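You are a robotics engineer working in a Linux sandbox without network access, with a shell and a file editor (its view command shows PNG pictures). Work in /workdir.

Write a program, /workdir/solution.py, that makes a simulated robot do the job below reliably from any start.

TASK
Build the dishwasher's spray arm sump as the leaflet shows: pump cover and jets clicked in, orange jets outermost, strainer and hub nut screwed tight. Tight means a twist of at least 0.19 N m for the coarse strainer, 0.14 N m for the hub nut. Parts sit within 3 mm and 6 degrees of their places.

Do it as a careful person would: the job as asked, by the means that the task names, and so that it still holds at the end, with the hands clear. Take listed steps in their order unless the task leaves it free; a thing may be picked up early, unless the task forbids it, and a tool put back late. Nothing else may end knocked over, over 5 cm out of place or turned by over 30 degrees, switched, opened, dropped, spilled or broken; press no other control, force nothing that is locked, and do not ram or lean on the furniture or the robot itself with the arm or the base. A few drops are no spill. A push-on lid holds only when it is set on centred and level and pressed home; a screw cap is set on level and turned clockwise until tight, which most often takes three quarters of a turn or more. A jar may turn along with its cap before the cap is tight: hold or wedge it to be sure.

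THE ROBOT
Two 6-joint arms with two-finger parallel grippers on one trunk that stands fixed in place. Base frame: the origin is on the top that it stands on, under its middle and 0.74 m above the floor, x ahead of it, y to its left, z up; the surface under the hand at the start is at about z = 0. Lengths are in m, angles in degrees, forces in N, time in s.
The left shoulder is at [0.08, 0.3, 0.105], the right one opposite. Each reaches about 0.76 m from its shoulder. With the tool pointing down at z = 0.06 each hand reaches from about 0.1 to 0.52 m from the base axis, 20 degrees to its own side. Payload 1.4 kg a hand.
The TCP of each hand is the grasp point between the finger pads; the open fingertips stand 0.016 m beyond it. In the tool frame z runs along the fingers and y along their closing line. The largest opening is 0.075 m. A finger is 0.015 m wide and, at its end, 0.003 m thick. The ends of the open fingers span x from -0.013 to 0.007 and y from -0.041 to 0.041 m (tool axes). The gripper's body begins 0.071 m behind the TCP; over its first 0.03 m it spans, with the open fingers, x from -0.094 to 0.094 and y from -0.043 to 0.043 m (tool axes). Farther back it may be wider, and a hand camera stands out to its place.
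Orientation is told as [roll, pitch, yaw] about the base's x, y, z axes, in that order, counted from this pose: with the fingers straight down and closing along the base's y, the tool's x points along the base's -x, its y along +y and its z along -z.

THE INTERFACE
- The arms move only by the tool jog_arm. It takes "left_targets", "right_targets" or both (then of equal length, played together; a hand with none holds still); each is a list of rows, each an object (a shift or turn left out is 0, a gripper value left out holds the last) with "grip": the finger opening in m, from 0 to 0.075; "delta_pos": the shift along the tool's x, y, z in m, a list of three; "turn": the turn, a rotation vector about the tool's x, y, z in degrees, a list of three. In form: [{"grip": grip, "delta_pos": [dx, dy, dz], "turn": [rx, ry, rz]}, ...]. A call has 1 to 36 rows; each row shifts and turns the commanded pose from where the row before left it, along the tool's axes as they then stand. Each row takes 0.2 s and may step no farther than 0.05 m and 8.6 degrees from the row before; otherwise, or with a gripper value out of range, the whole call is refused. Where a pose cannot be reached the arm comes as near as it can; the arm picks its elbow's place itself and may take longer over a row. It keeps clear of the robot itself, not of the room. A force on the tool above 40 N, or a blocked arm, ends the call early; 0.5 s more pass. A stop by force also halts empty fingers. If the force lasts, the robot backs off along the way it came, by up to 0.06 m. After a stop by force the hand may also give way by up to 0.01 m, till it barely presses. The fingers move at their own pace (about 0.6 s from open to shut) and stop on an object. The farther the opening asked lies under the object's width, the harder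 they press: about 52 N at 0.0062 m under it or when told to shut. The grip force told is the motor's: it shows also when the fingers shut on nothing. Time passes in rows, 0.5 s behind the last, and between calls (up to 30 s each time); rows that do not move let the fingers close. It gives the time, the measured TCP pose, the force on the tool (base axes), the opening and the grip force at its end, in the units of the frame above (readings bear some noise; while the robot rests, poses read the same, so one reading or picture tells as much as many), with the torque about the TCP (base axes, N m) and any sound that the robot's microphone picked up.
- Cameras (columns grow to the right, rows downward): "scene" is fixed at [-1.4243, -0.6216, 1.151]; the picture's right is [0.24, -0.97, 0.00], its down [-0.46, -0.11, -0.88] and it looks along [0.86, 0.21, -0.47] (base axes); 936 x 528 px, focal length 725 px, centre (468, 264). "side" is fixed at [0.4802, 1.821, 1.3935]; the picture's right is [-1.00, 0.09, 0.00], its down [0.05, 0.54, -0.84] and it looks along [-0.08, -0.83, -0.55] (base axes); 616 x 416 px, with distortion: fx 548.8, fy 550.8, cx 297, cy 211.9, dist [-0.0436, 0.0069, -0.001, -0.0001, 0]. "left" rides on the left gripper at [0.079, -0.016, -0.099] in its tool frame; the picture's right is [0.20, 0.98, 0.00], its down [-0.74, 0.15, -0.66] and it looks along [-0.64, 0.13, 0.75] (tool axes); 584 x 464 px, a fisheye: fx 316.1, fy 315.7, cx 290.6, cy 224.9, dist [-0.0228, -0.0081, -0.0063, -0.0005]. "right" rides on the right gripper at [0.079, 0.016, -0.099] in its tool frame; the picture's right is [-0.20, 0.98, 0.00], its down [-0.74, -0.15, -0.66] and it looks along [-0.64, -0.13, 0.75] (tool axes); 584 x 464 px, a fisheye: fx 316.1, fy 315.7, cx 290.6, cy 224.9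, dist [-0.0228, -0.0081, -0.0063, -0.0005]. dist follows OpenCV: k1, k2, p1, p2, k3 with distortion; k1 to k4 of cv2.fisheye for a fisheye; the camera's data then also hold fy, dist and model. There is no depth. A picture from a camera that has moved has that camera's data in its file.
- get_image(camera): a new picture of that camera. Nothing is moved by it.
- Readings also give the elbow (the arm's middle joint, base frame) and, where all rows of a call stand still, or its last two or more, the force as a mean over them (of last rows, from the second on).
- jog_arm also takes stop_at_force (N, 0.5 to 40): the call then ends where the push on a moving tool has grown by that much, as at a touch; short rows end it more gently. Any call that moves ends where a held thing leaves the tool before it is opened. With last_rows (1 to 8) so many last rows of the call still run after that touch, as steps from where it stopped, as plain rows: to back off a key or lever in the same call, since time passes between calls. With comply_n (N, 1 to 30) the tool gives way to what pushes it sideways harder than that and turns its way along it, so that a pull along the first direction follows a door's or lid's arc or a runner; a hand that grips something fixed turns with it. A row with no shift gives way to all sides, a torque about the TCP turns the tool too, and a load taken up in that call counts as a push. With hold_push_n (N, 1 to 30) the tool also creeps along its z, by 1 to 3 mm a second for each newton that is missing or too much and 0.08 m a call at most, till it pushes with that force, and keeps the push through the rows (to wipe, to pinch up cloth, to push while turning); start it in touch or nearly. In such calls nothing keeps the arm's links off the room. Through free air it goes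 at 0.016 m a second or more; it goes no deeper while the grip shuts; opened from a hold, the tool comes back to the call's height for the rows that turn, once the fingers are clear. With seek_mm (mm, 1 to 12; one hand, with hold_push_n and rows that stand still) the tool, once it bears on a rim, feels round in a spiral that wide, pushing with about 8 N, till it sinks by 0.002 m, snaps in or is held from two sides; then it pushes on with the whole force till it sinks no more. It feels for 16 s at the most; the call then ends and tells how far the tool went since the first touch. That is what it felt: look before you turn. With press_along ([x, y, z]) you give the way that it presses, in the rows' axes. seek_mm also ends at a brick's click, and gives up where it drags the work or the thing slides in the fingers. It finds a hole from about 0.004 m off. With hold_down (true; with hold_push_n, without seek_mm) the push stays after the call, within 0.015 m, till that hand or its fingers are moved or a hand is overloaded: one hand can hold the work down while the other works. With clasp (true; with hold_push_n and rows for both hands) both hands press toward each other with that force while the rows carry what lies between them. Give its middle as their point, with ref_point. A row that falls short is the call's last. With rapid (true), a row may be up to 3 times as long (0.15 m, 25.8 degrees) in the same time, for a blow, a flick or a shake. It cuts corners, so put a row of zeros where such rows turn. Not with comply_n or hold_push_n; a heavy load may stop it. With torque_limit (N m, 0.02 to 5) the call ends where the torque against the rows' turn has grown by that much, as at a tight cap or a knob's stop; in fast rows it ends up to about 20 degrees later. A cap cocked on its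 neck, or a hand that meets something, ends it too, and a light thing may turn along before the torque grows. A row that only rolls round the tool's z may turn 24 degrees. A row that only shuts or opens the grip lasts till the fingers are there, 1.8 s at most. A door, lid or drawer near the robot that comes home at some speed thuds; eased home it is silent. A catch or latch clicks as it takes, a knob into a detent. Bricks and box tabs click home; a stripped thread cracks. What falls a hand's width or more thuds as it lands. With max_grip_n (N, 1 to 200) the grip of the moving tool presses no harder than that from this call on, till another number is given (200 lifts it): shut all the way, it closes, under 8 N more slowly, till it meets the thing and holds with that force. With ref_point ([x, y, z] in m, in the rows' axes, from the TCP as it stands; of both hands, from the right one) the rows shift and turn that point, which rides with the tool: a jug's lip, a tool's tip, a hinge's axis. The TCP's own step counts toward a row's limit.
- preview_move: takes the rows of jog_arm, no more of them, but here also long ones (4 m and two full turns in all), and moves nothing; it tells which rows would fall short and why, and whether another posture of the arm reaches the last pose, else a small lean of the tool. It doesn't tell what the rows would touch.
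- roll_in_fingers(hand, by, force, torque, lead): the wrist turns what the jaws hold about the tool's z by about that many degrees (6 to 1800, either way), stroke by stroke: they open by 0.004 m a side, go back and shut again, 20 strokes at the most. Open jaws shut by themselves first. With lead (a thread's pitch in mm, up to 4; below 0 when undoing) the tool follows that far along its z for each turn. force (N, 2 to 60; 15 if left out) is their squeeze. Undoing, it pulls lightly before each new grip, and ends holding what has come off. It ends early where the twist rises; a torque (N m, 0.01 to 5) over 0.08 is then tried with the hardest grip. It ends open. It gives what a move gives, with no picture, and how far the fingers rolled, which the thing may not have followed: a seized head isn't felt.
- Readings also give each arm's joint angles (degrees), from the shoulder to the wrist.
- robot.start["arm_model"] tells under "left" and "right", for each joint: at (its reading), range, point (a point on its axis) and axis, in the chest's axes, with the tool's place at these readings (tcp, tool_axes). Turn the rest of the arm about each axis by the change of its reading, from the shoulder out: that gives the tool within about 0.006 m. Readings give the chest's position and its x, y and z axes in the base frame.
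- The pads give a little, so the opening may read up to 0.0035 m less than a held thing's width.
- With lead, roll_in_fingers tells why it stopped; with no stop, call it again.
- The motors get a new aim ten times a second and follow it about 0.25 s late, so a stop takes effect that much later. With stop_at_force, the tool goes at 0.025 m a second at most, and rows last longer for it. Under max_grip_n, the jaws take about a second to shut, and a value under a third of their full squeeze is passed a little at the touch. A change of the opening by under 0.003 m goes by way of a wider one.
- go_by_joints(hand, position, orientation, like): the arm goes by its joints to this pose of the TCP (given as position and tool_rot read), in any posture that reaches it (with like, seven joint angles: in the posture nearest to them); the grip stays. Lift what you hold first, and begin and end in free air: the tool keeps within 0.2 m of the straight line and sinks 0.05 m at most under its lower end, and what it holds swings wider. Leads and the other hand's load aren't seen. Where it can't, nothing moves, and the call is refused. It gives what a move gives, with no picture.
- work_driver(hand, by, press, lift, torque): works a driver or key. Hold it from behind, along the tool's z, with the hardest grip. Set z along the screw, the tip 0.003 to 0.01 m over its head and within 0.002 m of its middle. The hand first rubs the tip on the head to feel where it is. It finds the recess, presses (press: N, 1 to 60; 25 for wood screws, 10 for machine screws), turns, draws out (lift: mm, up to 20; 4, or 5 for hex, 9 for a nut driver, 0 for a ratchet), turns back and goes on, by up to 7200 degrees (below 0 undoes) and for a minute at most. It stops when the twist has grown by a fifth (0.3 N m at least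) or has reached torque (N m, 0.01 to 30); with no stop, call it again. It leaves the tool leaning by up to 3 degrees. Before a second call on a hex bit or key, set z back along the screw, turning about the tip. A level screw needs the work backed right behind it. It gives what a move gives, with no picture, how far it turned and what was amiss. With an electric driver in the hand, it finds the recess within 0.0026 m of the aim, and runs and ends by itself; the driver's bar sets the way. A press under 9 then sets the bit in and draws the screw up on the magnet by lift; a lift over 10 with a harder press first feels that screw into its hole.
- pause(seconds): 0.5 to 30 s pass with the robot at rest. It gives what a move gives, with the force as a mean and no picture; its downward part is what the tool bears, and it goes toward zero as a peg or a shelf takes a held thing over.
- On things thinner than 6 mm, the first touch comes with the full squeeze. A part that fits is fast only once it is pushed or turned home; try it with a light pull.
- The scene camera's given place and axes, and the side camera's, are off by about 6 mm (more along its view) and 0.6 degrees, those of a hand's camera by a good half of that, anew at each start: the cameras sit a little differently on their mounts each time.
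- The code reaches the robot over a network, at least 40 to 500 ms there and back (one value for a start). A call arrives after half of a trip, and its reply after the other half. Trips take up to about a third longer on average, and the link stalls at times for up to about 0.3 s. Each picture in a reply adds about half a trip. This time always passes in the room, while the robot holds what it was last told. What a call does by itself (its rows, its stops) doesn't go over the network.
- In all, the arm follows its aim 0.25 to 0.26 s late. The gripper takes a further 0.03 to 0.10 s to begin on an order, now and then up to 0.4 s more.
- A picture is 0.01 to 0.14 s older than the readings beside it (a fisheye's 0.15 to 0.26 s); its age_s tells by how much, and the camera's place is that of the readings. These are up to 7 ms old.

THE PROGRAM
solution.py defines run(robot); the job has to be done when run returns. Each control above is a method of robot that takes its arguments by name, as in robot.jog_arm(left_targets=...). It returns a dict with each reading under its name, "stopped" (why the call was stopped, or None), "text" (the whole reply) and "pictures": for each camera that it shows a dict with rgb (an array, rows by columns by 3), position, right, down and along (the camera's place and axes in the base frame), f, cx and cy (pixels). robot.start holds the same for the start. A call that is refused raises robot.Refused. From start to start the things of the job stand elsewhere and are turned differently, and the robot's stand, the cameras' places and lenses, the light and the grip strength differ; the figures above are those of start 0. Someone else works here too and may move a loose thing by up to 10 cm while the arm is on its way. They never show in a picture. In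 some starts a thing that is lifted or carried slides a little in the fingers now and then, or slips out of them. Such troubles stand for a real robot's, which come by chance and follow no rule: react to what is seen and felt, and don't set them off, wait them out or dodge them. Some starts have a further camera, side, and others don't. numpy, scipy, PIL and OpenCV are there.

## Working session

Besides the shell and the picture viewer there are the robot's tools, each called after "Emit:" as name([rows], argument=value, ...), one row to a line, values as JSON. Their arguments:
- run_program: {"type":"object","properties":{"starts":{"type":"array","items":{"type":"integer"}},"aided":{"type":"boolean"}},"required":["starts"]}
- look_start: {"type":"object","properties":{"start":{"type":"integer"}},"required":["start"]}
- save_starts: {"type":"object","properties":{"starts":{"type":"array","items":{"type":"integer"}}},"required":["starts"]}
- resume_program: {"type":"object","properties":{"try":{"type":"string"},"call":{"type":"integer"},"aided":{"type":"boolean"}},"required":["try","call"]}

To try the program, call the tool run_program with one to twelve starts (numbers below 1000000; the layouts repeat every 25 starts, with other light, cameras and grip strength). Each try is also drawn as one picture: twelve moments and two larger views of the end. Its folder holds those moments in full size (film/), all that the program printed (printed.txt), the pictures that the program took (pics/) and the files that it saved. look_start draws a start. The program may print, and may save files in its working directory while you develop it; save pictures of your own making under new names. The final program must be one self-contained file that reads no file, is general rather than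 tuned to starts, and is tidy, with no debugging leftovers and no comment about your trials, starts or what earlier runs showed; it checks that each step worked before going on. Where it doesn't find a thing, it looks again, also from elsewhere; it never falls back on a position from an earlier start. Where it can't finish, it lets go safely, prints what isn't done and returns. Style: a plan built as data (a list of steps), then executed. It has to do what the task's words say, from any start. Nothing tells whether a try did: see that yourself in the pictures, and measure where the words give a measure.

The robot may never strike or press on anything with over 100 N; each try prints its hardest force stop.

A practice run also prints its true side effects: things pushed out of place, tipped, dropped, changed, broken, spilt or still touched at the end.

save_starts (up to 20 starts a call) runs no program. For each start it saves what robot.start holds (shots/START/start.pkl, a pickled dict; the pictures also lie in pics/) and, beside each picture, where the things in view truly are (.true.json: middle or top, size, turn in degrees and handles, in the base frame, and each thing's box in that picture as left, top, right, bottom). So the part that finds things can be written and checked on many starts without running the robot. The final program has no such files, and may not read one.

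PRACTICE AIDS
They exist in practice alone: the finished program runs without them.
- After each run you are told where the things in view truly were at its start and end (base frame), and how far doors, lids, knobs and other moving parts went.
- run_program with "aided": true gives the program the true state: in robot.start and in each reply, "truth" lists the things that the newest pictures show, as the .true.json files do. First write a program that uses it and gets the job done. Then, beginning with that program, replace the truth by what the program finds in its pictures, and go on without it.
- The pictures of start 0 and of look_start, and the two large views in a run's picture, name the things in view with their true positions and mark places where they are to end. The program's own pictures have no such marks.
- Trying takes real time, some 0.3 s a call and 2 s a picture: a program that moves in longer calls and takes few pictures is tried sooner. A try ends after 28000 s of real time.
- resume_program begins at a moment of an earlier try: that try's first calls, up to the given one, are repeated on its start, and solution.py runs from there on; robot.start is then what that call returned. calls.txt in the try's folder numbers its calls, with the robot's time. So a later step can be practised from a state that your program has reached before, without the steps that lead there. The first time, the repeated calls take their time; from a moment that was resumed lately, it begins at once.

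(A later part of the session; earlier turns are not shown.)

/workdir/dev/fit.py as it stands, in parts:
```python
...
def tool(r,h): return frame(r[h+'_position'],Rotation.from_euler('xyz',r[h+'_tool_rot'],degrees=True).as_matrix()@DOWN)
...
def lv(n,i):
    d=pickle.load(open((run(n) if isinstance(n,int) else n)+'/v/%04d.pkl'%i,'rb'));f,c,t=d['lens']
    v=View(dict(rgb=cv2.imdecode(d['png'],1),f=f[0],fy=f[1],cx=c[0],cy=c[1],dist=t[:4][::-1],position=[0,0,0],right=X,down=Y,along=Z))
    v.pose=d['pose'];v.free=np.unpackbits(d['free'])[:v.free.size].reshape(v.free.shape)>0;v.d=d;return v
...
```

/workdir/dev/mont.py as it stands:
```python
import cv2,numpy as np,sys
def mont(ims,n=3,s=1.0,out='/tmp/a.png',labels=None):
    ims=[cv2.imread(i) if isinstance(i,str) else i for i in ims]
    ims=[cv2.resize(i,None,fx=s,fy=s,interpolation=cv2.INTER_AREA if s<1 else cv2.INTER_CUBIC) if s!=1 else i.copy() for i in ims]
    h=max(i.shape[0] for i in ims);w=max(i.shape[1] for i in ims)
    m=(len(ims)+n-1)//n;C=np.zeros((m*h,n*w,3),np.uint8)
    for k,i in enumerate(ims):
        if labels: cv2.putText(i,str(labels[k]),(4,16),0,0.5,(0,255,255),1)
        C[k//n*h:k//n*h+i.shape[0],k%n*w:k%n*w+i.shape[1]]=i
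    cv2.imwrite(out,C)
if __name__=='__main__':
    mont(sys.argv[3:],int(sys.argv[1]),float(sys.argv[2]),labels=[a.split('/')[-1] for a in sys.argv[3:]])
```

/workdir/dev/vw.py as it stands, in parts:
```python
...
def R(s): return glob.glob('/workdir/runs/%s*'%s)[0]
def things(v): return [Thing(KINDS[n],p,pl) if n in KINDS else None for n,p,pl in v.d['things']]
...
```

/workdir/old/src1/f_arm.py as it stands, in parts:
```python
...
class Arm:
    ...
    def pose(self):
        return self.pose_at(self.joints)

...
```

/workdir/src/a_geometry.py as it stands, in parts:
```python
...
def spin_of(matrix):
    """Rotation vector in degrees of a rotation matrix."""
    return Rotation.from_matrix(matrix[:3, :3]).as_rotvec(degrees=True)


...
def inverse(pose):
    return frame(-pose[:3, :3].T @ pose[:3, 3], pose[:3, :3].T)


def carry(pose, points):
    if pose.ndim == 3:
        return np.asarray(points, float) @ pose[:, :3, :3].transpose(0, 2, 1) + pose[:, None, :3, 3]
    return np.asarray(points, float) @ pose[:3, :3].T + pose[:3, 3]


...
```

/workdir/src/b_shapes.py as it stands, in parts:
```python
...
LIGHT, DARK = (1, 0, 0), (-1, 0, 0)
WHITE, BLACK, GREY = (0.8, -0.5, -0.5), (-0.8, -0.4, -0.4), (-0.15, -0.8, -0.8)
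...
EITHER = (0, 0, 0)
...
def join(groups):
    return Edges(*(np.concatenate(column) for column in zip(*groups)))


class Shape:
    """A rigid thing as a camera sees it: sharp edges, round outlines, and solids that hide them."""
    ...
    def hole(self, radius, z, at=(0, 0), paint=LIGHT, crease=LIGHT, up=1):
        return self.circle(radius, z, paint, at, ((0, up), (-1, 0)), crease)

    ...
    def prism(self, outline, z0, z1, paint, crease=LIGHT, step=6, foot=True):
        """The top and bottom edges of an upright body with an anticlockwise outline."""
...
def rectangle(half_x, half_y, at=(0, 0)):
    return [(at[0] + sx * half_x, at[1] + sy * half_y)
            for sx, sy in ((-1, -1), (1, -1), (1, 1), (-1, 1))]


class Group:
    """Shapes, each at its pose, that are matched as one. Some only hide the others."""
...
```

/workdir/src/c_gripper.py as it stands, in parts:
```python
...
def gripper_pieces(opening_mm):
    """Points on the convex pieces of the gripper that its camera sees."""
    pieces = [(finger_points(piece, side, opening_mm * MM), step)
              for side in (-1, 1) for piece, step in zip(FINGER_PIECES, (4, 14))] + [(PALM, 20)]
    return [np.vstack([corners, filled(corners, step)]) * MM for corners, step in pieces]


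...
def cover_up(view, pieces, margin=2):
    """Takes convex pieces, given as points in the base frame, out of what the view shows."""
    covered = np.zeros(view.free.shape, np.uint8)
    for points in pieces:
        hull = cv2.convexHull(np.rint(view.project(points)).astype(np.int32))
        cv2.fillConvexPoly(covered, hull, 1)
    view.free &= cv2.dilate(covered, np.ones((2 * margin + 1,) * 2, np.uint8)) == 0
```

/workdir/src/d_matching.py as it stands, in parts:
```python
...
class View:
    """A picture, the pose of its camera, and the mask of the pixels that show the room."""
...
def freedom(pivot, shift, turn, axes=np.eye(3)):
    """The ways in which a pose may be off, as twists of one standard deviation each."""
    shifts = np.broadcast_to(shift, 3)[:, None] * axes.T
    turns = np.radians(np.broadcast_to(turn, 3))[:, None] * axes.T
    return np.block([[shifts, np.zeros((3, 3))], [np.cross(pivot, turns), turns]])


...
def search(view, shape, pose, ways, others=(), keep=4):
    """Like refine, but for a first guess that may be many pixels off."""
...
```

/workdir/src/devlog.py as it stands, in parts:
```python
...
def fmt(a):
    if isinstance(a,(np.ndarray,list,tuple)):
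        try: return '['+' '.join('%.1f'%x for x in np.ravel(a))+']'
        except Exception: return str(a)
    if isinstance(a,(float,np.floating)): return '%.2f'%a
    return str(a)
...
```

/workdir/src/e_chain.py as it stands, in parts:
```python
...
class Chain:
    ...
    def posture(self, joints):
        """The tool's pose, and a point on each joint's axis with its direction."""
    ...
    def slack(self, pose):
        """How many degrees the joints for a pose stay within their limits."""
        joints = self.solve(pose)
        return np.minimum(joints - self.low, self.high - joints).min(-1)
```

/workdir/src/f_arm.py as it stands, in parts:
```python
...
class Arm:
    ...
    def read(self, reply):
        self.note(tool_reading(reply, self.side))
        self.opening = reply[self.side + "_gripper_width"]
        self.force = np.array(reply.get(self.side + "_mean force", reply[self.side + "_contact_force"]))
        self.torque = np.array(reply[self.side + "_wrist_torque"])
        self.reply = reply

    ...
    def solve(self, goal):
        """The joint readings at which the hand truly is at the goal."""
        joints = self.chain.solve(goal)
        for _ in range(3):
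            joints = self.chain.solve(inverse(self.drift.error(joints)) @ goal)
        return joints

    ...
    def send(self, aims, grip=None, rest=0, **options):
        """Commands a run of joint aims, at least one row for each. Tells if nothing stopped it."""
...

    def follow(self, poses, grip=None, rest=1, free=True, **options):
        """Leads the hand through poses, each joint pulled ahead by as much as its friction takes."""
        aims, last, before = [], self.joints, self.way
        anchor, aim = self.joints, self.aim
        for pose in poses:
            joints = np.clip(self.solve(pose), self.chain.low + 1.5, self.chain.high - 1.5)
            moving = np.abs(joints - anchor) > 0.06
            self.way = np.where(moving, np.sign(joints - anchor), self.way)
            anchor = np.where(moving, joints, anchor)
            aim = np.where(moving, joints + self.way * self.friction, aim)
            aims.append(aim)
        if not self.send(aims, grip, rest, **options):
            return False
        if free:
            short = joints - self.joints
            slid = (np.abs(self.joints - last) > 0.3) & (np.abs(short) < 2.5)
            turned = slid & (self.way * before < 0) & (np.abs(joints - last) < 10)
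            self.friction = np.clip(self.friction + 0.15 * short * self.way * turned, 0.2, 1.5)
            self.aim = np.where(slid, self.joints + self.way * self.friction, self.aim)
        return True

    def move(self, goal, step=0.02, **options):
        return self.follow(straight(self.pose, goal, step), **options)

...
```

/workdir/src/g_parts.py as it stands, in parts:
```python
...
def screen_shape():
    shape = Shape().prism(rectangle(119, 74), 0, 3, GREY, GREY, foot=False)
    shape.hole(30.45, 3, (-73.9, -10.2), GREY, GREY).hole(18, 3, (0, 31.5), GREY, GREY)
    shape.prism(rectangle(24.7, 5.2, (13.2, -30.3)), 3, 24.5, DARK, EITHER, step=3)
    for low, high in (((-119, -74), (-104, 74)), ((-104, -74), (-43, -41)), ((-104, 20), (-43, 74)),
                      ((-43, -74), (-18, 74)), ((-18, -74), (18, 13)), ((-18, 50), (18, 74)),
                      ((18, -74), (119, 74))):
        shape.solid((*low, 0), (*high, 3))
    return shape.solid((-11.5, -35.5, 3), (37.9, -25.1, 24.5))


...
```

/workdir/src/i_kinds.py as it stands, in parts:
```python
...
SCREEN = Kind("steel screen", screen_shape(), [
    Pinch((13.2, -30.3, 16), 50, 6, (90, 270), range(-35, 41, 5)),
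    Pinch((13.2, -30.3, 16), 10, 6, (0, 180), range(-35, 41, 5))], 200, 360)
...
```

View /tmp/b.png

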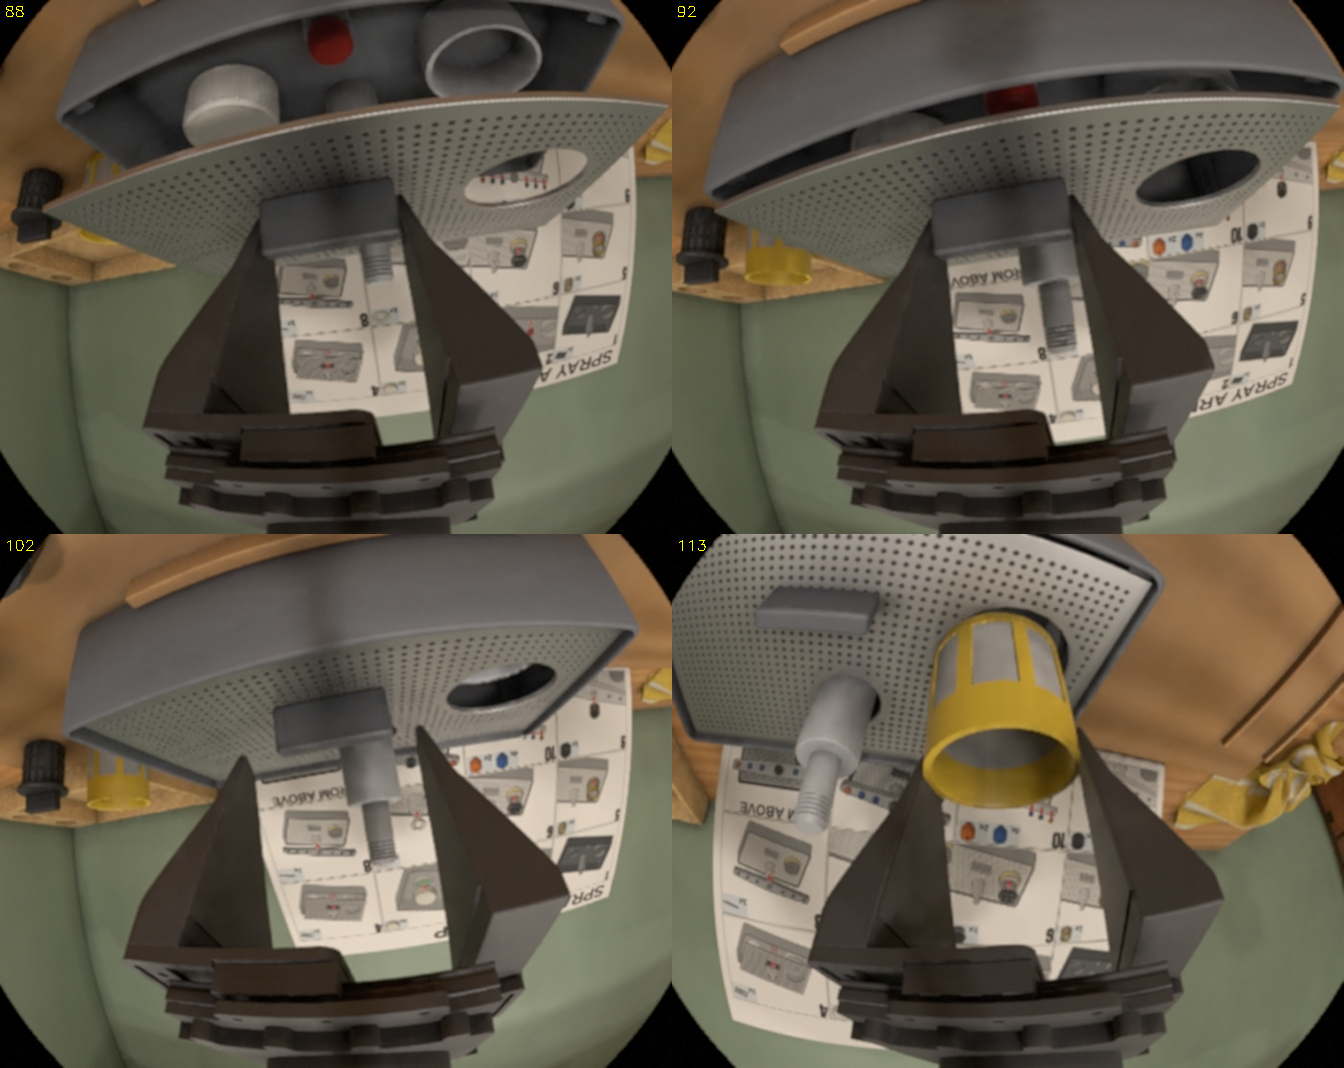

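View /tmp/a.png

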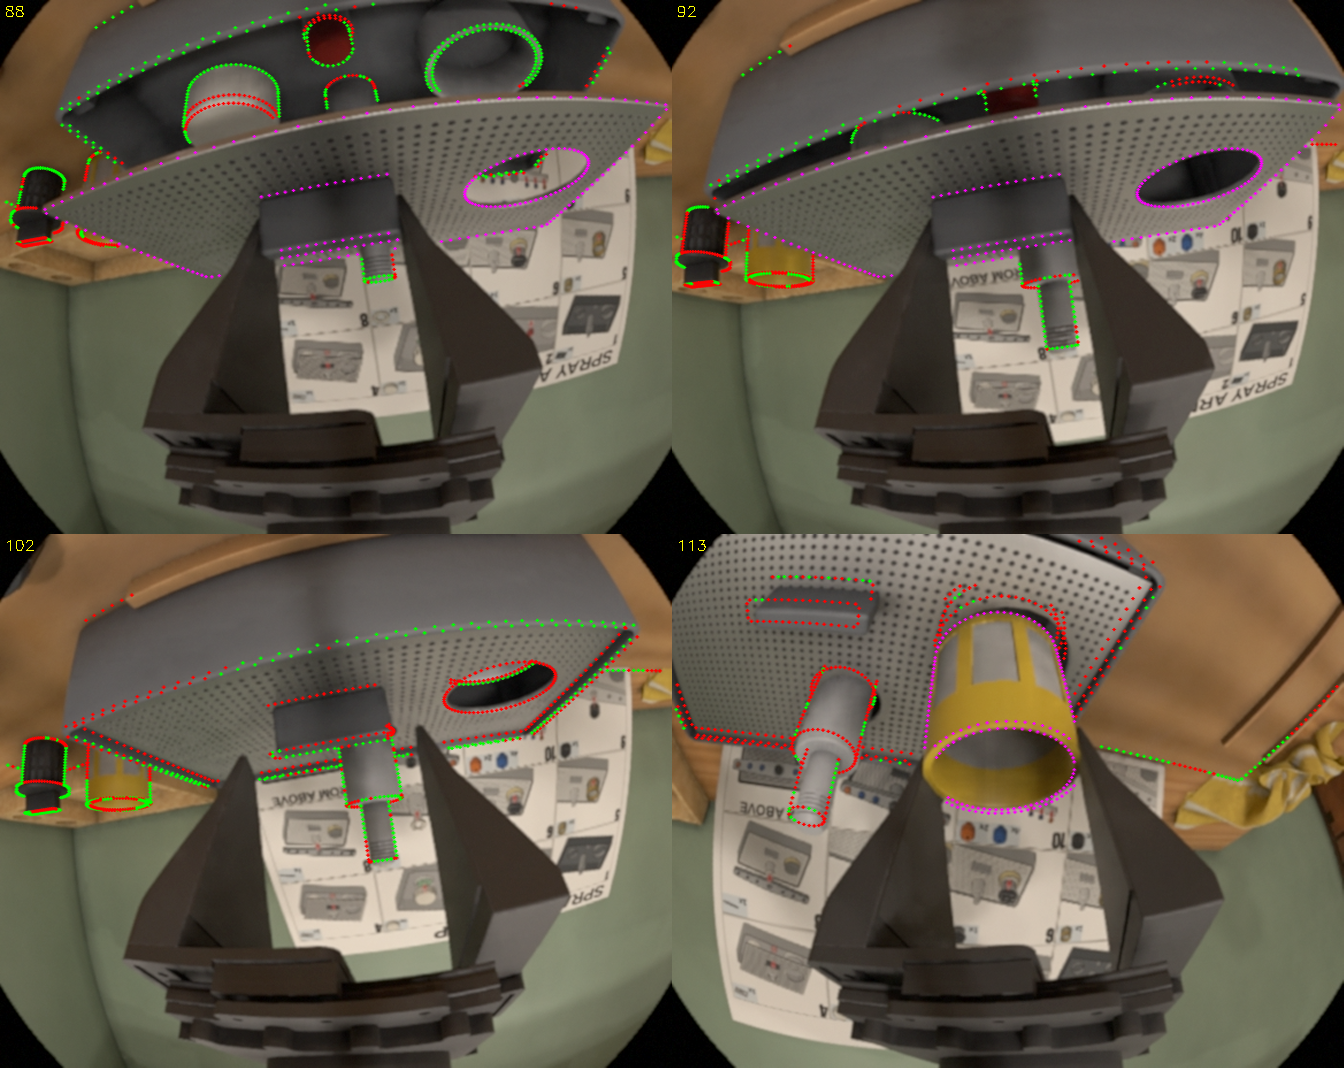

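```bash
cd /workdir; cat > /tmp/q.py <<'E'
from vw import *
for r in('011_start25','011_start30'):
  r=R(r)
  for f in sorted(glob.glob(r+'/v/*.pkl')):
    d=pickle.load(open(f,'rb'));T=d['truth']
    if not isinstance(T,list): continue
    print(f[-8:-4],[(t['name'][:12],(np.array(t['centre'])*1000).round().tolist(),t['yaw']) for t in T if 'sump' in t['name'] or 'screen' in t['name']])
E
dev/py /tmp/q.py | awk 'NR%2==0' | cut -c1-200; awk '/===== insert steel/,0' runs/011_start30/dev.txt | cut -c1-220 | sed -n 16,70p
```

```text
0005 [('steel screen', [373.0, 195.0, 39.0], 0.0), ('dishwasher s', [431.0, -160.0, 83.0], -90.0)]
0009 [('steel screen', [373.0, 195.0, 39.0], 0.0)]
0014 [('steel screen', [373.0, 195.0, 39.0], 0.0)]
0018 [('steel screen', [373.0, 195.0, 39.0], 0.0), ('dishwasher s', [431.0, -160.0, 83.0], -90.0)]
0026 [('steel screen', [373.0, 195.0, 39.0], 0.0), ('dishwasher s', [431.0, -160.0, 83.0], -90.0)]
0030 [('steel screen', [373.0, 195.0, 39.0], 0.0)]
0034 [('steel screen', [373.0, 195.0, 39.0], 0.0)]
0039 [('steel screen', [373.0, 195.0, 39.0], 0.0)]
0043 [('steel screen', [373.0, 195.0, 39.0], 0.0), ('dishwasher s', [431.0, -160.0, 83.0], -90.0)]
0053 [('steel screen', [373.0, 195.0, 40.0], 0.0), ('dishwasher s', [431.0, -160.0, 83.0], -90.0)]
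0057 [('steel screen', [373.0, 195.0, 40.0], 0.0), ('dishwasher s', [431.0, -160.0, 83.0], -90.0)]
0062 [('steel screen', [373.0, 195.0, 40.0], 0.0), ('dishwasher s', [431.0, -160.0, 83.0], -90.0)]
0066 [('steel screen', [373.0, 195.0, 40.0], 0.0), ('dishwasher s', [431.0, -160.0, 83.0], -90.0)]
0075 [('steel screen', [373.0, 195.0, 39.0], 0.0), ('dishwasher s', [431.0, -160.0, 83.0], -90.0)]
0079 [('steel screen', [373.0, 195.0, 39.0], 0.0)]
0084 [('steel screen', [372.0, 193.0, 48.0], 0.0)]
0088 [('steel screen', [431.0, -161.0, 130.0], -90.0), ('dishwasher s', [431.0, -160.0, 83.0], -90.0)]
0092 [('steel screen', [433.0, -161.0, 94.0], -90.0), ('dishwasher s', [431.0, -160.0, 83.0], -90.0)]
0102 [('steel screen', [436.0, -158.0, 81.0], -90.0), ('dishwasher s', [434.0, -160.0, 83.0], -90.0)]
0106 [('steel screen', [436.0, -158.0, 81.0], -90.0), ('dishwasher s', [434.0, -160.0, 83.0], -90.0)]
0111 [('steel screen', [436.0, -158.0, 81.0], -90.0), ('dishwasher s', [434.0, -160.0, 83.0], -90.0)]
0115 [('steel screen', [436.0, -158.0, 81.0], -90.0), ('dishwasher s', [434.0, -160.0, 83.0], -90.0)]
0120 [('steel screen', [436.0, -158.0, 81.0], -90.0), ('dishwasher s', [434.0, -160.0, 83.0], -90.0)]
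0127 [('steel screen', [432.0, -162.0, 81.0], -91.0), ('dishwasher s', [433.0, -161.0, 83.0], -90.0)]
0133 [('steel screen', [431.0, -162.0, 81.0], -90.0)]
0137 [('steel screen', [431.0, -162.0, 81.0], -90.0)]
0141 [('steel screen', [431.0, -162.0, 81.0], -90.0)]
0146 [('steel screen', [431.0, -162.0, 81.0], -90.0), ('dishwasher s', [433.0, -161.0, 83.0], -90.0)]
0151 [('steel screen', [431.0, -162.0, 81.0], -90.0), ('dishwasher s', [433.0, -161.0, 83.0], -90.0)]
0158 [('steel screen', [433.0, -161.0, 81.0], -91.0), ('dishwasher s', [433.0, -161.0, 83.0], -90.0)]
0164 [('steel screen', [433.0, -161.0, 81.0], -91.0), ('dishwasher s', [433.0, -161.0, 83.0], -90.0)]
0168 [('steel screen', [433.0, -161.0, 81.0], -91.0), ('dishwasher s', [433.0, -161.0, 83.0], -90.0)]
0173 [('steel screen', [433.0, -161.0, 81.0], -91.0), ('dishwasher s', [433.0, -160.0, 83.0], -90.0)]
0179 [('steel screen', [433.0, -161.0, 81.0], -91.0), ('dishwasher s', [433.0, -160.0, 83.0], -90.0)]
0183 [('steel screen', [433.0, -161.0, 81.0], -91.0), ('dishwasher s', [433.0, -160.0, 83.0], -90.0)]
0188 [('steel screen', [433.0, -160.0, 81.0], -91.0), ('dishwasher s', [434.0, -160.0, 83.0], -90.0)]
0194 [('steel screen', [433.0, -160.0, 81.0], -91.0), ('dishwasher s', [434.0, -160.0, 83.0], -90.0)]
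0198 [('steel screen', [433.0, -160.0, 81.0], -91.0), ('dishwasher s', [434.0, -160.0, 83.0], -90.0)]
0202 [('steel screen', [433.0, -160.0, 81.0], -91.0), ('dishwasher s', [434.0, -160.0, 83.0], -90.0)]
0209 [('steel screen', [432.0, -161.0, 81.0], -91.0), ('dishwasher s', [432.0, -161.0, 83.0], -90.0)]
0213 [('steel screen', [432.0, -161.0, 81.0], -91.0), ('dishwasher s', [432.0, -161.0, 83.0], -90.0)]
0217 [('steel screen', [432.0, -161.0, 81.0], -91.0), ('dishwasher s', [432.0, -161.0, 83.0], -90.0)]
0003 [('steel screen', [373.0, 195.0, 39.0], 0.0)]
0007 [('steel screen', [373.0, 195.0, 39.0], 0.0)]
0011 [('steel screen', [373.0, 195.0, 39.0], 0.0)]
0015 [('steel screen', [373.0, 195.0, 39.0], 0.0)]
0020 [('steel screen', [373.0, 195.0, 39.0], 0.0), ('dishwasher s', [431.0, -160.0, 83.0], -90.0), ('sump board', [373.0, -140.0, 17.0], -90.0), ('spray arm su', [647.0, -49.0, 133.0], -88.0)]
0025 [('steel screen', [373.0, 195.0, 39.0], 0.0), ('dishwasher s', [431.0, -160.0, 83.0], -90.0), ('sump board', [373.0, -140.0, 17.0], -90.0), ('spray arm su', [647.0, -49.0, 133.0], -88.0)]
0033 [('steel screen', [373.0, 195.0, 39.0], 0.0), ('dishwasher s', [431.0, -160.0, 83.0], -90.0), ('sump board', [373.0, -140.0, 17.0], -90.0), ('spray arm su', [647.0, -49.0, 133.0], -88.0)]
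0037 [('steel screen', [373.0, 195.0, 39.0], 0.0)]
0041 [('steel screen', [373.0, 195.0, 39.0], 0.0)]
0046 [('steel screen', [373.0, 195.0, 39.0], 0.0)]
0050 [('steel screen', [373.0, 195.0, 39.0], 0.0), ('dishwasher s', [431.0, -160.0, 83.0], -90.0)]
0060 [('steel screen', [374.0, 195.0, 40.0], 0.0), ('dishwasher s', [432.0, -160.0, 83.0], -90.0)]
0065 [('steel screen', [374.0, 195.0, 40.0], 0.0), ('sump board', [373.0, -140.0, 18.0], -90.0), ('dishwasher s', [432.0, -160.0, 83.0], -90.0)]
0070 [('steel screen', [374.0, 195.0, 40.0], 0.0), ('sump board', [373.0, -140.0, 18.0], -90.0), ('dishwasher s', [432.0, -160.0, 83.0], -90.0)]
0075 [('steel screen', [374.0, 195.0, 40.0], 0.0), ('dishwasher s', [432.0, -160.0, 83.0], -90.0), ('sump board', [373.0, -140.0, 18.0], -90.0)]
0083 [('steel screen', [374.0, 195.0, 39.0], 0.0), ('dishwasher s', [432.0, -161.0, 83.0], -90.0), ('sump board', [373.0, -140.0, 17.0], -90.0)]
0089 [('steel screen', [374.0, 195.0, 39.0], 0.0), ('sump board', [374.0, -140.0, 17.0], -90.0), ('spray arm su', [647.0, -49.0, 133.0], -88.0), ('dishwasher s', [432.0, -160.0, 83.0], -90.0)]
0093 [('steel screen', [374.0, 195.0, 39.0], 0.0), ('sump board', [374.0, -140.0, 17.0], -90.0), ('dishwasher s', [432.0, -160.0, 83.0], -90.0), ('spray arm su', [647.0, -49.0, 133.0], -88.0)]
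0097 [('steel screen', [374.0, 195.0, 39.0], 0.0), ('sump board', [374.0, -140.0, 17.0], -90.0), ('dishwasher s', [432.0, -160.0, 83.0], -90.0), ('spray arm su', [647.0, -49.0, 133.0], -88.0)]
0102 [('steel screen', [427.0, -156.0, 161.0], -89.0), ('dishwasher s', [432.0, -161.0, 83.0], -90.0), ('sump board', [374.0, -140.0, 17.0], -90.0)]
0106 [('steel screen', [433.0, -163.0, 103.0], -90.0), ('dishwasher s', [432.0, -161.0, 83.0], -90.0), ('sump board', [374.0, -140.0, 17.0], -90.0)]
0111 [('steel screen', [433.0, -162.0, 92.0], -91.0), ('dishwasher s', [432.0, -161.0, 83.0], -90.0), ('sump board', [374.0, -140.0, 17.0], -90.0)]
0117 [('steel screen', [431.0, -163.0, 90.0], -90.0), ('dishwasher s', [432.0, -161.0, 83.0], -90.0), ('sump board', [374.0, -140.0, 17.0], -90.0)]
0126 [('steel screen', [433.0, -161.0, 89.0], -90.0), ('dishwasher s', [434.0, -162.0, 83.0], -90.0), ('sump board', [376.0, -141.0, 18.0], -90.0)]
0135 [('steel screen', [433.0, -164.0, 87.0], -90.0), ('dishwasher s', [434.0, -162.0, 83.0], -90.0), ('sump board', [376.0, -141.0, 18.0], -90.0)]
  sight steel screen 0.77 181 by [0.1 -0.3 0.1] [-0.1 0.1 0.0] at [372.3 195.8 38.8] TRUE [374.0 195.0 39.0] tilt 0 yaw 0.0 err [-1.7 1.0 -0.3]
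  off [2.6 1.0 1.5]
    c96 r t208 [385.2 159.4 49.4] w64.5 g0 F [-6.3 -6.8 -0.4] T[0.03 -0.07 -0.10] lag [0.2 1.0 -0.9 1.2 0.8 0.7]  
  look 97 0.78 31 moved [0.0 0.0 0.0] [0.0 0.0 0.0] resid [-1.0 1.1 1.3] 
  sight steel screen 0.78 184 by [0.1 -0.2 0.2] [0.0 0.0 -0.0] at [372.5 195.5 39.0] TRUE [374.0 195.0 39.0] tilt 0 yaw 0.0 err [-1.7 0.8 -0.2]
  off [2.6 1.2 1.8]
    c98 r t211 [385.4 159.7 50.0] w49.3 g54 F [-5.3 -6.0 -0.5] T[0.02 -0.11 -0.07] lag [0.2 0.8 -0.4 0.8 0.7 0.6] {'max_grip_n': 200} 
    c99 r t213 [383.0 156.8 61.8] w49.3 g52 F [-7.9 -8.8 -4.7] T[0.02 -0.08 -0.04] lag [0.2 0.7 -0.8 0.3 0.8 0.6]  
  SLID
  hold 0.74 161 0.74 161 centre [-2.8 0.1 8.1] turn [0.0 0.0 0.0]
  look 100 0.42 9 moved [0.0 0.0 0.0] [0.0 0.0 0.0] resid [-0.3 -2.0 -5.7] TRUE [370.0 191.0 50.0] tilt 1 yaw 0.0 err [-1.3 1.8 0.8]
seat 55.84 joints [24.6 -0.5 103.2 45.1 -13.4 -20.6]
    c101 r t219 [391.8 -168.0 172.2] w49.3 g53 F [3.4 1.9 2.0] T[0.01 0.07 0.06] lag [-0.6 -1.9 0.8 -1.5 -0.9 -0.5]  
  hold 0.46 101 0.47 102 centre [-2.6 0.0 8.1] turn [0.1 -0.1 0.1]
  look 102 0.73 366 moved [-2.9 -0.6 -1.4] [-0.2 0.7 -0.0] resid [0.2 0.2 0.1] TRUE [427.0 -156.0 161.0] tilt 2 yaw -89.0 err [-1.7 1.0 -0.5]
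  seat off [-6.1 4.6 80.3] [-0.5 2.0 0.7]
    c103 r t224 [394.2 -173.1 137.6] w49.3 g53 F [3.7 2.7 0.7] T[0.06 0.15 -0.06] lag [-0.1 -1.6 1.4 -1.9 -0.8 0.7]  
  hold 0.41 88 0.41 88 centre [-2.6 0.0 8.0] turn [0.1 -0.0 0.1]
  look 104 0.69 326 moved [-0.4 0.5 -0.5] [-0.1 0.1 0.2] resid [0.0 0.1 0.0] TRUE [433.0 -161.0 129.0] tilt 1 yaw -90.0 err [-2.4 1.3 -1.2]
  seat off [-0.5 -0.1 47.5] [-0.3 0.9 -0.1]
    c105 r t227 [394.4 -174.6 110.2] w49.3 g53 F [3.5 1.9 1.1] T[0.06 0.19 -0.03] lag [-0.0 -0.5 0.1 -0.6 -0.8 0.4]  
  hold 0.39 82 0.29 59 centre [-3.7 0.2 8.7] turn [-0.2 -0.0 -0.4]
  look 106 0.70 219 moved [-0.4 -0.5 -0.4] [-0.1 0.1 -0.0] resid [0.0 0.1 0.0] TRUE [433.0 -163.0 103.0] tilt 1 yaw -90.0 err [-0.8 1.4 -1.5]
  seat off [1.4 -1.9 21.3] [-0.2 -0.3 0.6]
    c107 r t230 [392.8 -174.4 117.4] w49.3 g53 F [0.7 -0.8 -3.7] T[0.04 -0.06 0.12] lag [0.3 -0.9 -1.0 1.2 -0.9 -0.5]  
    c108 r t232 [393.0 -174.3 114.9] w49.3 g53 F [0.1 -0.9 0.7] T[-0.04 0.11 0.05] lag [0.5 1.0 1.5 -1.9 -0.8 -0.7]  
  hold 0.39 83 0.40 84 centre [-3.4 0.1 8.4] turn [-0.2 -0.0 -0.4]
  look 109 0.69 250 moved [0.2 -0.1 0.4] [-0.0 0.0 -0.1] resid [-0.0 0.2 0.1] TRUE [432.0 -163.0 107.0] tilt 0 yaw -91.0 err [-1.3 2.1 -0.8]
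  seat off [-0.2 -1.2 25.9] [0.1 0.1 -0.5]
    c110 r t235 [393.3 -173.7 100.3] w49.3 g53 F [-0.3 -0.3 2.3] T[-0.03 0.12 -0.05] lag [0.4 0.9 0.6 -1.0 0.6 0.6]  
  hold 0.34 73 0.31 66 centre [-3.8 0.1 8.9] turn [0.1 0.2 0.0]
  look 111 0.63 130 moved [-1.1 0.1 -0.8] [-0.1 0.2 0.1] resid [-0.2 0.1 0.1] TRUE [433.0 -162.0 92.0] tilt 1 yaw -91.0 err [-2.0 1.2 -1.2]
  seat off [0.1 -1.0 10.5] [0.0 0.1 -0.6]
    c112 r t238 [393.7 -173.3 92.0] w49.3 g53 F [0.7 -0.1 1.3] T[-0.05 0.10 -0.11] lag [0.4 0.9 1.4 -1.8 0.8 1.0]  
  probe lag 2.90
    c113 r t240 [393.7 -172.8 89.6] w49.3 g54 F [0.9 1.0 4.3] T[-0.36 0.33 -0.18] lag [0.4 1.0 1.4 -1.6 0.7 0.6]  
    c114 r t241 [394.0 -172.6 90.0] w49.3 g53 F [-0.8 0.8 -0.9] T[-0.22 0.12 -0.12] lag [0.3 -0.0 0.1 -0.1 0.0 -0.1]  
  SLID
  hold 0.31 63 0.31 63 centre [-7.1 0.2 3.9] turn [0.0 0.0 0.0]
  look 115 0.70 138 moved [-0.7 0.3 -0.5] [-0.0 0.3 0.1] resid [-0.3 0.0 0.2] TRUE [433.0 -161.0 82.0] tilt 1 yaw -90.0 err [-1.4 2.3 4.2]
  seat off [0.5 1.0 6.0] [-0.1 1.0 0.4]
    c116 r t244 [391.1 -174.5 95.8] w49.3 g53 F [1.1 -0.7 -5.2] T[0.01 0.00 0.09] lag [0.2 -1.1 -1.1 0.9 -0.7 -0.5]  
  SLID
  hold 0.22 45 0.22 45 centre [-1.7 0.1 5.0] turn [0.0 0.0 0.0]
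  look 117 0.56 129 moved [-0.7 -0.0 0.1] [-0.0 0.0 0.0] resid [-0.3 0.0 0.2] TRUE [431.0 -163.0 90.0] tilt 1 yaw -90.0 err [-2.0 1.9 3.6]
  seat off [-2.1 -1.4 13.3] [-0.3 0.8 -0.0]
    c118 r t247 [393.6 -172.2 94.6] w49.3 g53 F [1.2 -0.7 1.7] T[0.01 0.16 0.09] lag [0.1 0.9 1.3 -1.4 -0.4 -0.6]  
    c119 r t249 [393.5 -172.7 90.0] w49.3 g53 F [-2.5 1.9 4.5] T[-0.33 -0.15 -0.15] lag [-0.0 1.4 1.9 -2.3 0.7 0.1]  
  probe lag 7.01
    c120 r t251 [393.7 -172.8 90.3] w49.3 g53 F [-1.0 1.4 -0.1] T[-0.10 -0.20 -0.04] lag [0.0 0.0 0.1 -0.0 0.1 -0.0]  
    c121 r t269 [395.8 -172.4 84.5] w49.3 g53 F [-0.9 0.4 6.7] T[-0.26 -0.24 -0.10] lag [-1.6 2.7 -6.1 8.2 3.1 1.0] {'hold_push_n': 6, 'seek_mm': 3} the right tool went since the first touch: [0.0024, 0.0013, -0.003]
    c122 r t270 [396.4 -172.7 85.8] w49.3 g53 F [-0.7 0.6 3.1] T[-0.08 0.28 -0.07] lag [-0.0 1.3 1.9 -2.5 0.2 -0.1] {'stop_at_force': 1} stopped in row 1 (right hand): the force on the tool changed by as much as was aske
    c123 r t272 [396.5 -172.7 86.1] w49.3 g53 F [-0.9 0.1 2.0] T[-0.02 0.04 -0.07] lag [0.0 0.0 0.0 -0.0 0.0 0.0]  
  hold 0.28 48 0.35 55 centre [-1.4 0.0 4.8] turn [0.9 -0.4 -0.8]
  look 124 0.70 67 moved [-1.5 1.9 0.6] [0.0 0.1 0.4] resid [-0.4 0.2 0.0] TRUE [436.0 -160.0 81.0] tilt 0 yaw -90.0 err [-2.5 2.3 7.3]
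```

```bash
cd /workdir; ls runs/011_start25; head -c 1500 runs/011_start25/calls.txt; echo; grep -n "stopped\|since the first" runs/011_start25/dev.txt | cut -c1-420
```

```text
calls.txt
dev.txt
film
film.png
pics
printed.txt
solution.py
v
1 3.7 s jog_arm
2 10.4 s jog_arm
3 10.9 s get_image
4 14.1 s jog_arm
5 14.7 s get_image
6 21.8 s jog_arm
7 22.2 s get_image
8 25.0 s jog_arm
9 25.6 s get_image
10 28.1 s jog_arm
11 28.8 s get_image
12 31.0 s jog_arm
13 33.0 s jog_arm
14 33.5 s get_image
15 40.3 s jog_arm
16 40.9 s get_image
17 43.2 s jog_arm
18 43.8 s get_image
19 46.2 s jog_arm
20 48.1 s jog_arm
21 49.6 s jog_arm
22 50.0 s get_image
23 51.9 s jog_arm
24 53.3 s jog_arm
25 55.4 s jog_arm
26 55.9 s get_image
27 61.2 s jog_arm
28 61.7 s get_image
29 64.6 s jog_arm
30 65.1 s get_image
31 67.5 s jog_arm
32 68.0 s get_image
33 69.8 s jog_arm
34 70.4 s get_image
35 72.2 s jog_arm
36 72.7 s get_image
37 75.1 s jog_arm
38 77.0 s jog_arm
39 77.4 s get_image
40 82.9 s jog_arm
41 83.4 s get_image
42 85.7 s jog_arm
43 86.2 s get_image
44 88.7 s jog_arm
45 90.2 s jog_arm
46 109.6 s jog_arm
47 111.2 s jog_arm
48 112.7 s jog_arm
49 113.3 s get_image
50 115.2 s jog_arm
51 116.7 s jog_arm
52 118.8 s jog_arm
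53 119.4 s get_image
54 123.3 s jog_arm
55 123.8 s get_image
56 126.6 s jog_arm
57 127.1 s get_image
58 129.8 s jog_arm
59 130.3 s get_image
60 132.6 s jog_arm
61 134.4 s jog_arm
62 134.8 s get_image
63 138.7 s jog_arm
64 139.2 s get_image
65 142.2 s jog_arm
66 142.7 s get_image
67 145.5 s jog_arm
68 147.3 s jog_arm
69 150.0 s jog_arm
70 151.4 s jog_arm
71 151.9 s get_image
72 153.9 s jog_arm
73 155.3 s jog_arm
74 157.3 s jog_arm
75 157.8 s get_image
76 166.5 s jog_arm
77 167.0 s get_image
78 170.0 s jog_arm
79 170.4 s get_
83:    c46 r t110 [437.6 -227.9 58.0] w13.6 g18 F [-0.2 -0.2 7.6] T[-0.02 0.02 -0.02] lag [0.5 1.0 -4.3 5.0 -0.2 -1.2] {'hold_push_n': 6, 'seek_mm': 3} the right tool went since the first touch: [0.0001, 0.0001, -0.0005]
84:    c47 r t111 [437.9 -227.5 59.2] w13.6 g18 F [-0.4 0.8 2.5] T[-0.05 0.10 0.02] lag [-0.1 1.3 2.1 -2.3 -0.1 0.0] {'stop_at_force': 1} stopped in row 1 (right hand): the force on the tool changed by as much as was asked; the commanded pose now lies on the row's line, as far along as the tool got
172:    c95 r t219 [399.4 -169.1 90.8] w49.5 g52 F [-0.9 -0.1 7.1] T[0.27 0.25 0.16] lag [-1.2 2.0 -4.8 6.5 1.7 0.2] {'hold_push_n': 6, 'seek_mm': 3} the right tool went since the first touch: [0.0016, 0.0028, -0.0031]
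173:    c96 r t220 [399.7 -169.8 91.7] w49.5 g52 F [-0.9 -1.6 1.2] T[0.38 0.17 0.18] lag [-0.0 1.6 1.9 -2.2 0.3 -0.0] {'stop_at_force': 1} stopped in row 1 (right hand): the force on the tool changed by as much as was asked; the commanded pose now lies on the row's line, as far along as the tool got
287:    c154 r t328 [420.0 -89.1 123.1] w40.9 g35 F [0.8 0.1 5.6] T[-0.11 0.09 0.04] lag [0.1 0.2 -6.1 5.2 -0.1 -0.1] {'hold_push_n': 6, 'seek_mm': 3} the right tool went since the first touch: [-0.0038, -0.0024, -0.0251] | stopped in row 10 (right hand): it sank and bears again, or is held from two sides; the commanded pose is now the measured one
343:    c187 r t398 [416.5 -81.5 113.5] w41.2 g35 F [3.4 4.3 3.6] T[0.27 0.04 -0.13] lag [1.0 10.4 -14.4 19.2 -4.5 -22.5] {'torque_limit': 0.29000000000000004} stopped in row 18 (right hand): the torque grew by the amount asked; the commanded pose is now the measured one
```

```bash
cd /workdir; python - <<'E'
import re
p='src/f_arm.py';s=open(p).read()
a=s.index('    def follow(self');b=s.index('    def move(self')
s=s[:a]+'''    def drive(self, targets, grip=None, rest=1, free=True, **options):
        """Leads the joints through targets, each pulled ahead by as much as its friction takes.

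        A joint that turns back is pulled by a little less, so that it rather stops short. In free
        air, where a joint comes to rest tells how far ahead of it the command truly is.
        """
        first, edge = self.joints, self.aim - self.joints
        aims, anchor, aim, way = [], first, self.aim, self.way
        for joints in np.clip(targets, self.chain.low + 1.5, self.chain.high - 1.5):
            moving = np.abs(joints - anchor) > 0.05
            way, anchor = np.where(moving, np.sign(joints - anchor), way), np.where(moving, joints, anchor)
            aim = np.where(moving, joints + way * self.friction * np.where(way == self.way, 1, 0.75), aim)
            aims.append(aim)
        turned, self.way = way * self.way < 0, way
        if not self.send(aims, grip, rest, **options):
            return False
        if free:
            slid = (self.joints - first) * way > 0.04
            taken = (self.aim - self.joints - edge) * way / 2
            learn = turned & (slid | (taken > self.friction)) & (np.abs(anchor - first).max() < 15)
            self.friction = np.clip(self.friction + 0.3 * (taken - self.friction) * learn, 0.2, 1.6)
            stuck = np.abs(self.joints - first) < 0.04
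            self.aim = np.where(anchor != first, self.joints + way * (self.friction - 0.15 * stuck), self.aim)
            self.aim = self.joints + np.clip(self.aim - self.joints, -self.friction, self.friction)
        return True

    def follow(self, poses, **options):
        return self.drive([self.solve(pose) for pose in poses], **options)

    def miss(self, goal, point, within):
        """How far a point of the hand and its turn are from the goal, in shares of what may be."""
        error = np.append(carry(goal, point) - carry(self.pose, point), spin_of(goal @ inverse(self.pose)))
        return error / np.repeat(within, (2, 1, 2, 1))

    def nudge(self, goal, point, within, **options):
        """A short move by the few joints that are surest to get a point of the hand to the goal."""
        _, points, axes = self.chain.posture(self.joints)
        shifts = np.cross(axes, carry(self.pose, point) - points) * np.radians(1)
        effects = np.hstack([shifts, axes]) / np.repeat(within, (2, 1, 2, 1))
        miss, choices = self.miss(goal, point, within), []
        for used in np.array(list(product((0, 1), repeat=6))[1:]):
            slopes = effects * used[:, None]
            change = np.linalg.solve(slopes @ slopes.T + 0.01 * np.eye(6), slopes @ miss)
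            doubt = self.friction * np.where(change * self.way > 0, 0.12, 0.4)
            cost = ((miss - change @ slopes) ** 2).sum() + ((slopes * doubt[:, None]) ** 2).sum()
            if self.chain.slack(self.chain.pose(self.joints + change)) > 1.5:
                choices.append((cost, change))
        _, change = min(choices, key=lambda choice: choice[0], default=(0, np.zeros(6)))
        count = int(np.linalg.norm(change @ shifts) / 0.002) + 1
        return self.drive(np.linspace(self.joints, self.joints + change, count + 1)[1:], **options)

'''+s[b:]
open(p,'w').write(s)
p='src/g_parts.py';s=open(p).read()
s=s.replace('''rectangle(119, 74), 0, 3, GREY, GREY, foot=False)
    shape.hole(30.45, 3, (-73.9, -10.2), GREY, GREY).hole(18, 3, (0, 31.5), GREY, GREY)''','''rectangle(119, 74), 0, 3, EITHER, EITHER, foot=False)
    shape.hole(30.45, 3, (-73.9, -10.2), EITHER, EITHER).hole(18, 3, (0, 31.5), EITHER, EITHER)''')
open(p,'w').write(s)
E
cat > /tmp/q.py <<'E'
from vw import *
import g_parts
def scr(pe,ce,ph,ch):
    shape = Shape().prism(rectangle(119, 74), 0, 3, pe,ce, foot=False)
    shape.hole(30.45, 3, (-73.9, -10.2), ph,ch).hole(18, 3, (0, 31.5), ph,ch)
    shape.prism(rectangle(24.7, 5.2, (13.2, -30.3)), 3, 24.5, DARK, EITHER, step=3)
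    shape.boxes=SCREEN.shape.boxes;return shape
V={'E':scr(EITHER,EITHER,EITHER,EITHER),'L':scr(EITHER,LIGHT,EITHER,LIGHT),'LL':scr(LIGHT,LIGHT,LIGHT,LIGHT)}
for r,ns in(('011_start25',(84,86,88,90,92,98)),('011_start30',(100,102,104,106,109,111,115,117,124))):
  r=R(r);h0=lv(r,ns[0]).d['hold']
  for n in ns:
    v=lv(r,n);T=things(v);h=v.d['held'];tool=v.d['tool'];v.pose=v.d['mount'];v.free[:]=View(dict(rgb=v.rgb,f=v.lens.focal[0],cx=v.lens.centre[0],cy=v.lens.centre[1],position=[0,0,0],right=X,down=Y,along=Z)).free
    cover_up(v,gripper_pieces(round(v.d['opening']/MM)))
    oth=[(Group([t.solid for i,t in enumerate(T) if t and i!=h]),inverse(tool))]
    tr=[t for t in v.d['truth'] if 'screen' in t['name']][0];tb=[t for t in v.d['truth'] if 'dishwasher s' in t['name']]
    off=np.array(tb[0]['centre'])-[.431,-.160,.083] if tb else 0
    c=carry(h0,SCREEN.pinches[0].centre);out=[n]
    for k,sh in V.items():
        m=search(v,sh,h0,freedom(c,(.004,.0006,.004),(1.5,6,1.5)),oth)
        out+=[k,'%.2f %d'%(m.support,m.count),(carry(m.pose,SCREEN.pinches[0].centre)-c)*1000,spin_of(m.pose@inverse(h0)),(carry(tool@m.pose,SCREEN.middle)-tr['centre']+off)*1000]
    print(' '.join(devlog.fmt(x) for x in out))
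E
dev/py /tmp/q.py
```

```text
84 E 0.80 175 [-0.0 -0.1 0.1] [-0.1 -0.0 -0.0] [-3.4 3.7 0.8] L 0.79 171 [-0.1 -0.1 0.1] [-0.0 -0.0 -0.0] [-3.4 3.7 0.7] LL 0.55 120 [0.0 -0.1 -0.0] [-0.1 0.0 -0.0] [-3.3 3.6 0.8]
86 E 0.76 164 [0.1 -0.2 0.2] [0.1 -0.1 0.0] [-0.4 0.1 -0.8] L 0.65 141 [0.8 -0.3 -1.6] [0.6 0.2 0.2] [-2.0 -0.3 0.1] LL 0.38 79 [5.5 -0.2 -1.2] [0.9 8.8 0.4] [-6.7 -0.5 -7.3]
88 E 0.78 168 [-1.2 -0.4 1.2] [-0.1 0.2 -0.1] [1.3 0.7 -1.7] L 0.74 158 [0.1 -0.2 0.1] [0.1 -0.0 0.0] [-0.4 0.8 -1.4] LL 0.42 86 [5.5 -0.0 -1.3] [0.6 8.8 0.3] [-6.5 0.7 -8.1]
90 E 0.78 165 [0.3 -0.3 -0.3] [-0.0 0.1 0.0] [-1.1 0.6 -1.1] L 0.78 164 [0.3 -0.2 -0.3] [-0.0 0.1 0.0] [-1.2 0.6 -1.1] LL 0.60 127 [0.3 -0.3 -0.4] [-0.0 -0.0 0.0] [-1.2 0.5 -0.9]
92 E 0.78 165 [0.3 -0.2 -0.3] [0.2 0.1 0.1] [-1.6 0.2 -1.0] L 0.78 166 [0.3 -0.2 -0.3] [0.2 0.1 0.1] [-1.7 0.2 -1.0] LL 0.59 126 [0.2 -0.3 -0.2] [0.1 -0.1 0.1] [-1.5 0.1 -0.9]
98 E 0.84 128 [-0.7 -0.2 0.2] [0.4 5.3 -0.4] [0.8 0.7 -1.7] L 0.83 127 [-0.7 -0.2 0.2] [0.4 5.3 -0.4] [0.8 0.7 -1.7] LL 0.81 125 [-0.7 -0.2 0.2] [0.4 5.3 -0.4] [0.8 0.7 -1.7]
100 E 0.83 181 [0.0 -0.1 -0.0] [-0.0 0.0 -0.0] [-0.2 1.8 0.8] L 0.82 179 [0.1 -0.1 -0.1] [-0.0 0.0 -0.0] [-0.2 1.7 0.8] LL 0.50 115 [-2.6 -0.3 3.0] [0.3 -2.5 0.1] [0.2 5.8 1.0]
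102 E 0.80 174 [-0.9 -0.1 0.8] [-0.2 0.2 -0.4] [0.4 0.3 -0.7] L 0.78 170 [0.2 -0.2 0.0] [0.1 0.0 0.1] [-0.8 -0.1 -0.6] LL 0.40 92 [-4.8 0.1 -3.7] [-0.7 -13.7 -0.2] [1.6 0.6 12.6]
104 E 0.81 176 [-1.0 -0.1 0.9] [0.0 0.3 -0.0] [0.1 0.3 -1.6] L 0.77 166 [0.3 -0.2 -0.1] [0.1 0.0 0.1] [-1.5 0.1 -1.3] LL 0.56 119 [0.8 -0.2 -1.0] [0.2 0.2 0.1] [-2.4 0.0 -1.0]
106 E 0.82 176 [0.3 -0.3 -0.2] [0.0 0.0 0.1] [-1.1 -0.2 -1.5] L 0.83 177 [0.3 -0.3 -0.2] [0.0 0.0 0.1] [-1.1 -0.2 -1.5] LL 0.64 136 [0.5 -0.3 -0.7] [0.1 0.0 0.1] [-1.6 -0.3 -1.2]
109 E 0.87 186 [-1.0 -0.3 0.8] [-0.1 0.2 -0.2] [0.3 0.7 -1.1] L 0.85 181 [0.3 -0.4 -0.2] [0.0 0.1 0.1] [-1.3 0.4 -0.9] LL 0.64 136 [0.5 -0.4 -0.6] [0.0 0.0 0.1] [-1.6 0.4 -0.7]
111 E 0.76 161 [0.8 -0.1 -1.5] [0.7 -0.1 0.4] [-3.6 -0.2 -0.3] L 0.67 144 [1.5 -0.2 -1.2] [0.5 0.3 0.9] [-4.1 -0.4 -1.0] LL 0.51 109 [1.0 0.1 0.2] [0.1 -0.0 0.8] [-2.8 0.1 -1.7]
115 E 0.88 152 [-0.8 0.0 0.6] [-0.1 0.1 -0.2] [-0.5 1.3 -1.1] L 0.88 152 [-0.8 0.0 0.6] [-0.1 0.1 -0.2] [-0.5 1.3 -1.1] LL 0.86 149 [-0.8 0.0 0.6] [-0.1 0.1 -0.2] [-0.5 1.3 -1.1]
117 E 0.82 175 [0.3 -0.3 -0.3] [0.0 0.1 0.1] [-2.4 0.5 -1.6] L 0.82 175 [0.3 -0.3 -0.3] [0.0 0.1 0.1] [-2.4 0.5 -1.6] LL 0.67 143 [0.4 -0.4 -0.4] [-0.0 0.1 0.0] [-2.6 0.4 -1.5]
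124 E 0.90 152 [-0.5 -0.0 0.2] [-0.1 8.6 -0.9] [0.2 0.6 -2.4] L 0.90 152 [-0.5 -0.0 0.2] [-0.1 8.6 -0.9] [0.1 0.6 -2.4] LL 0.90 151 [-0.5 -0.1 0.2] [-0.1 8.6 -0.9] [0.2 0.6 -2.4]
```

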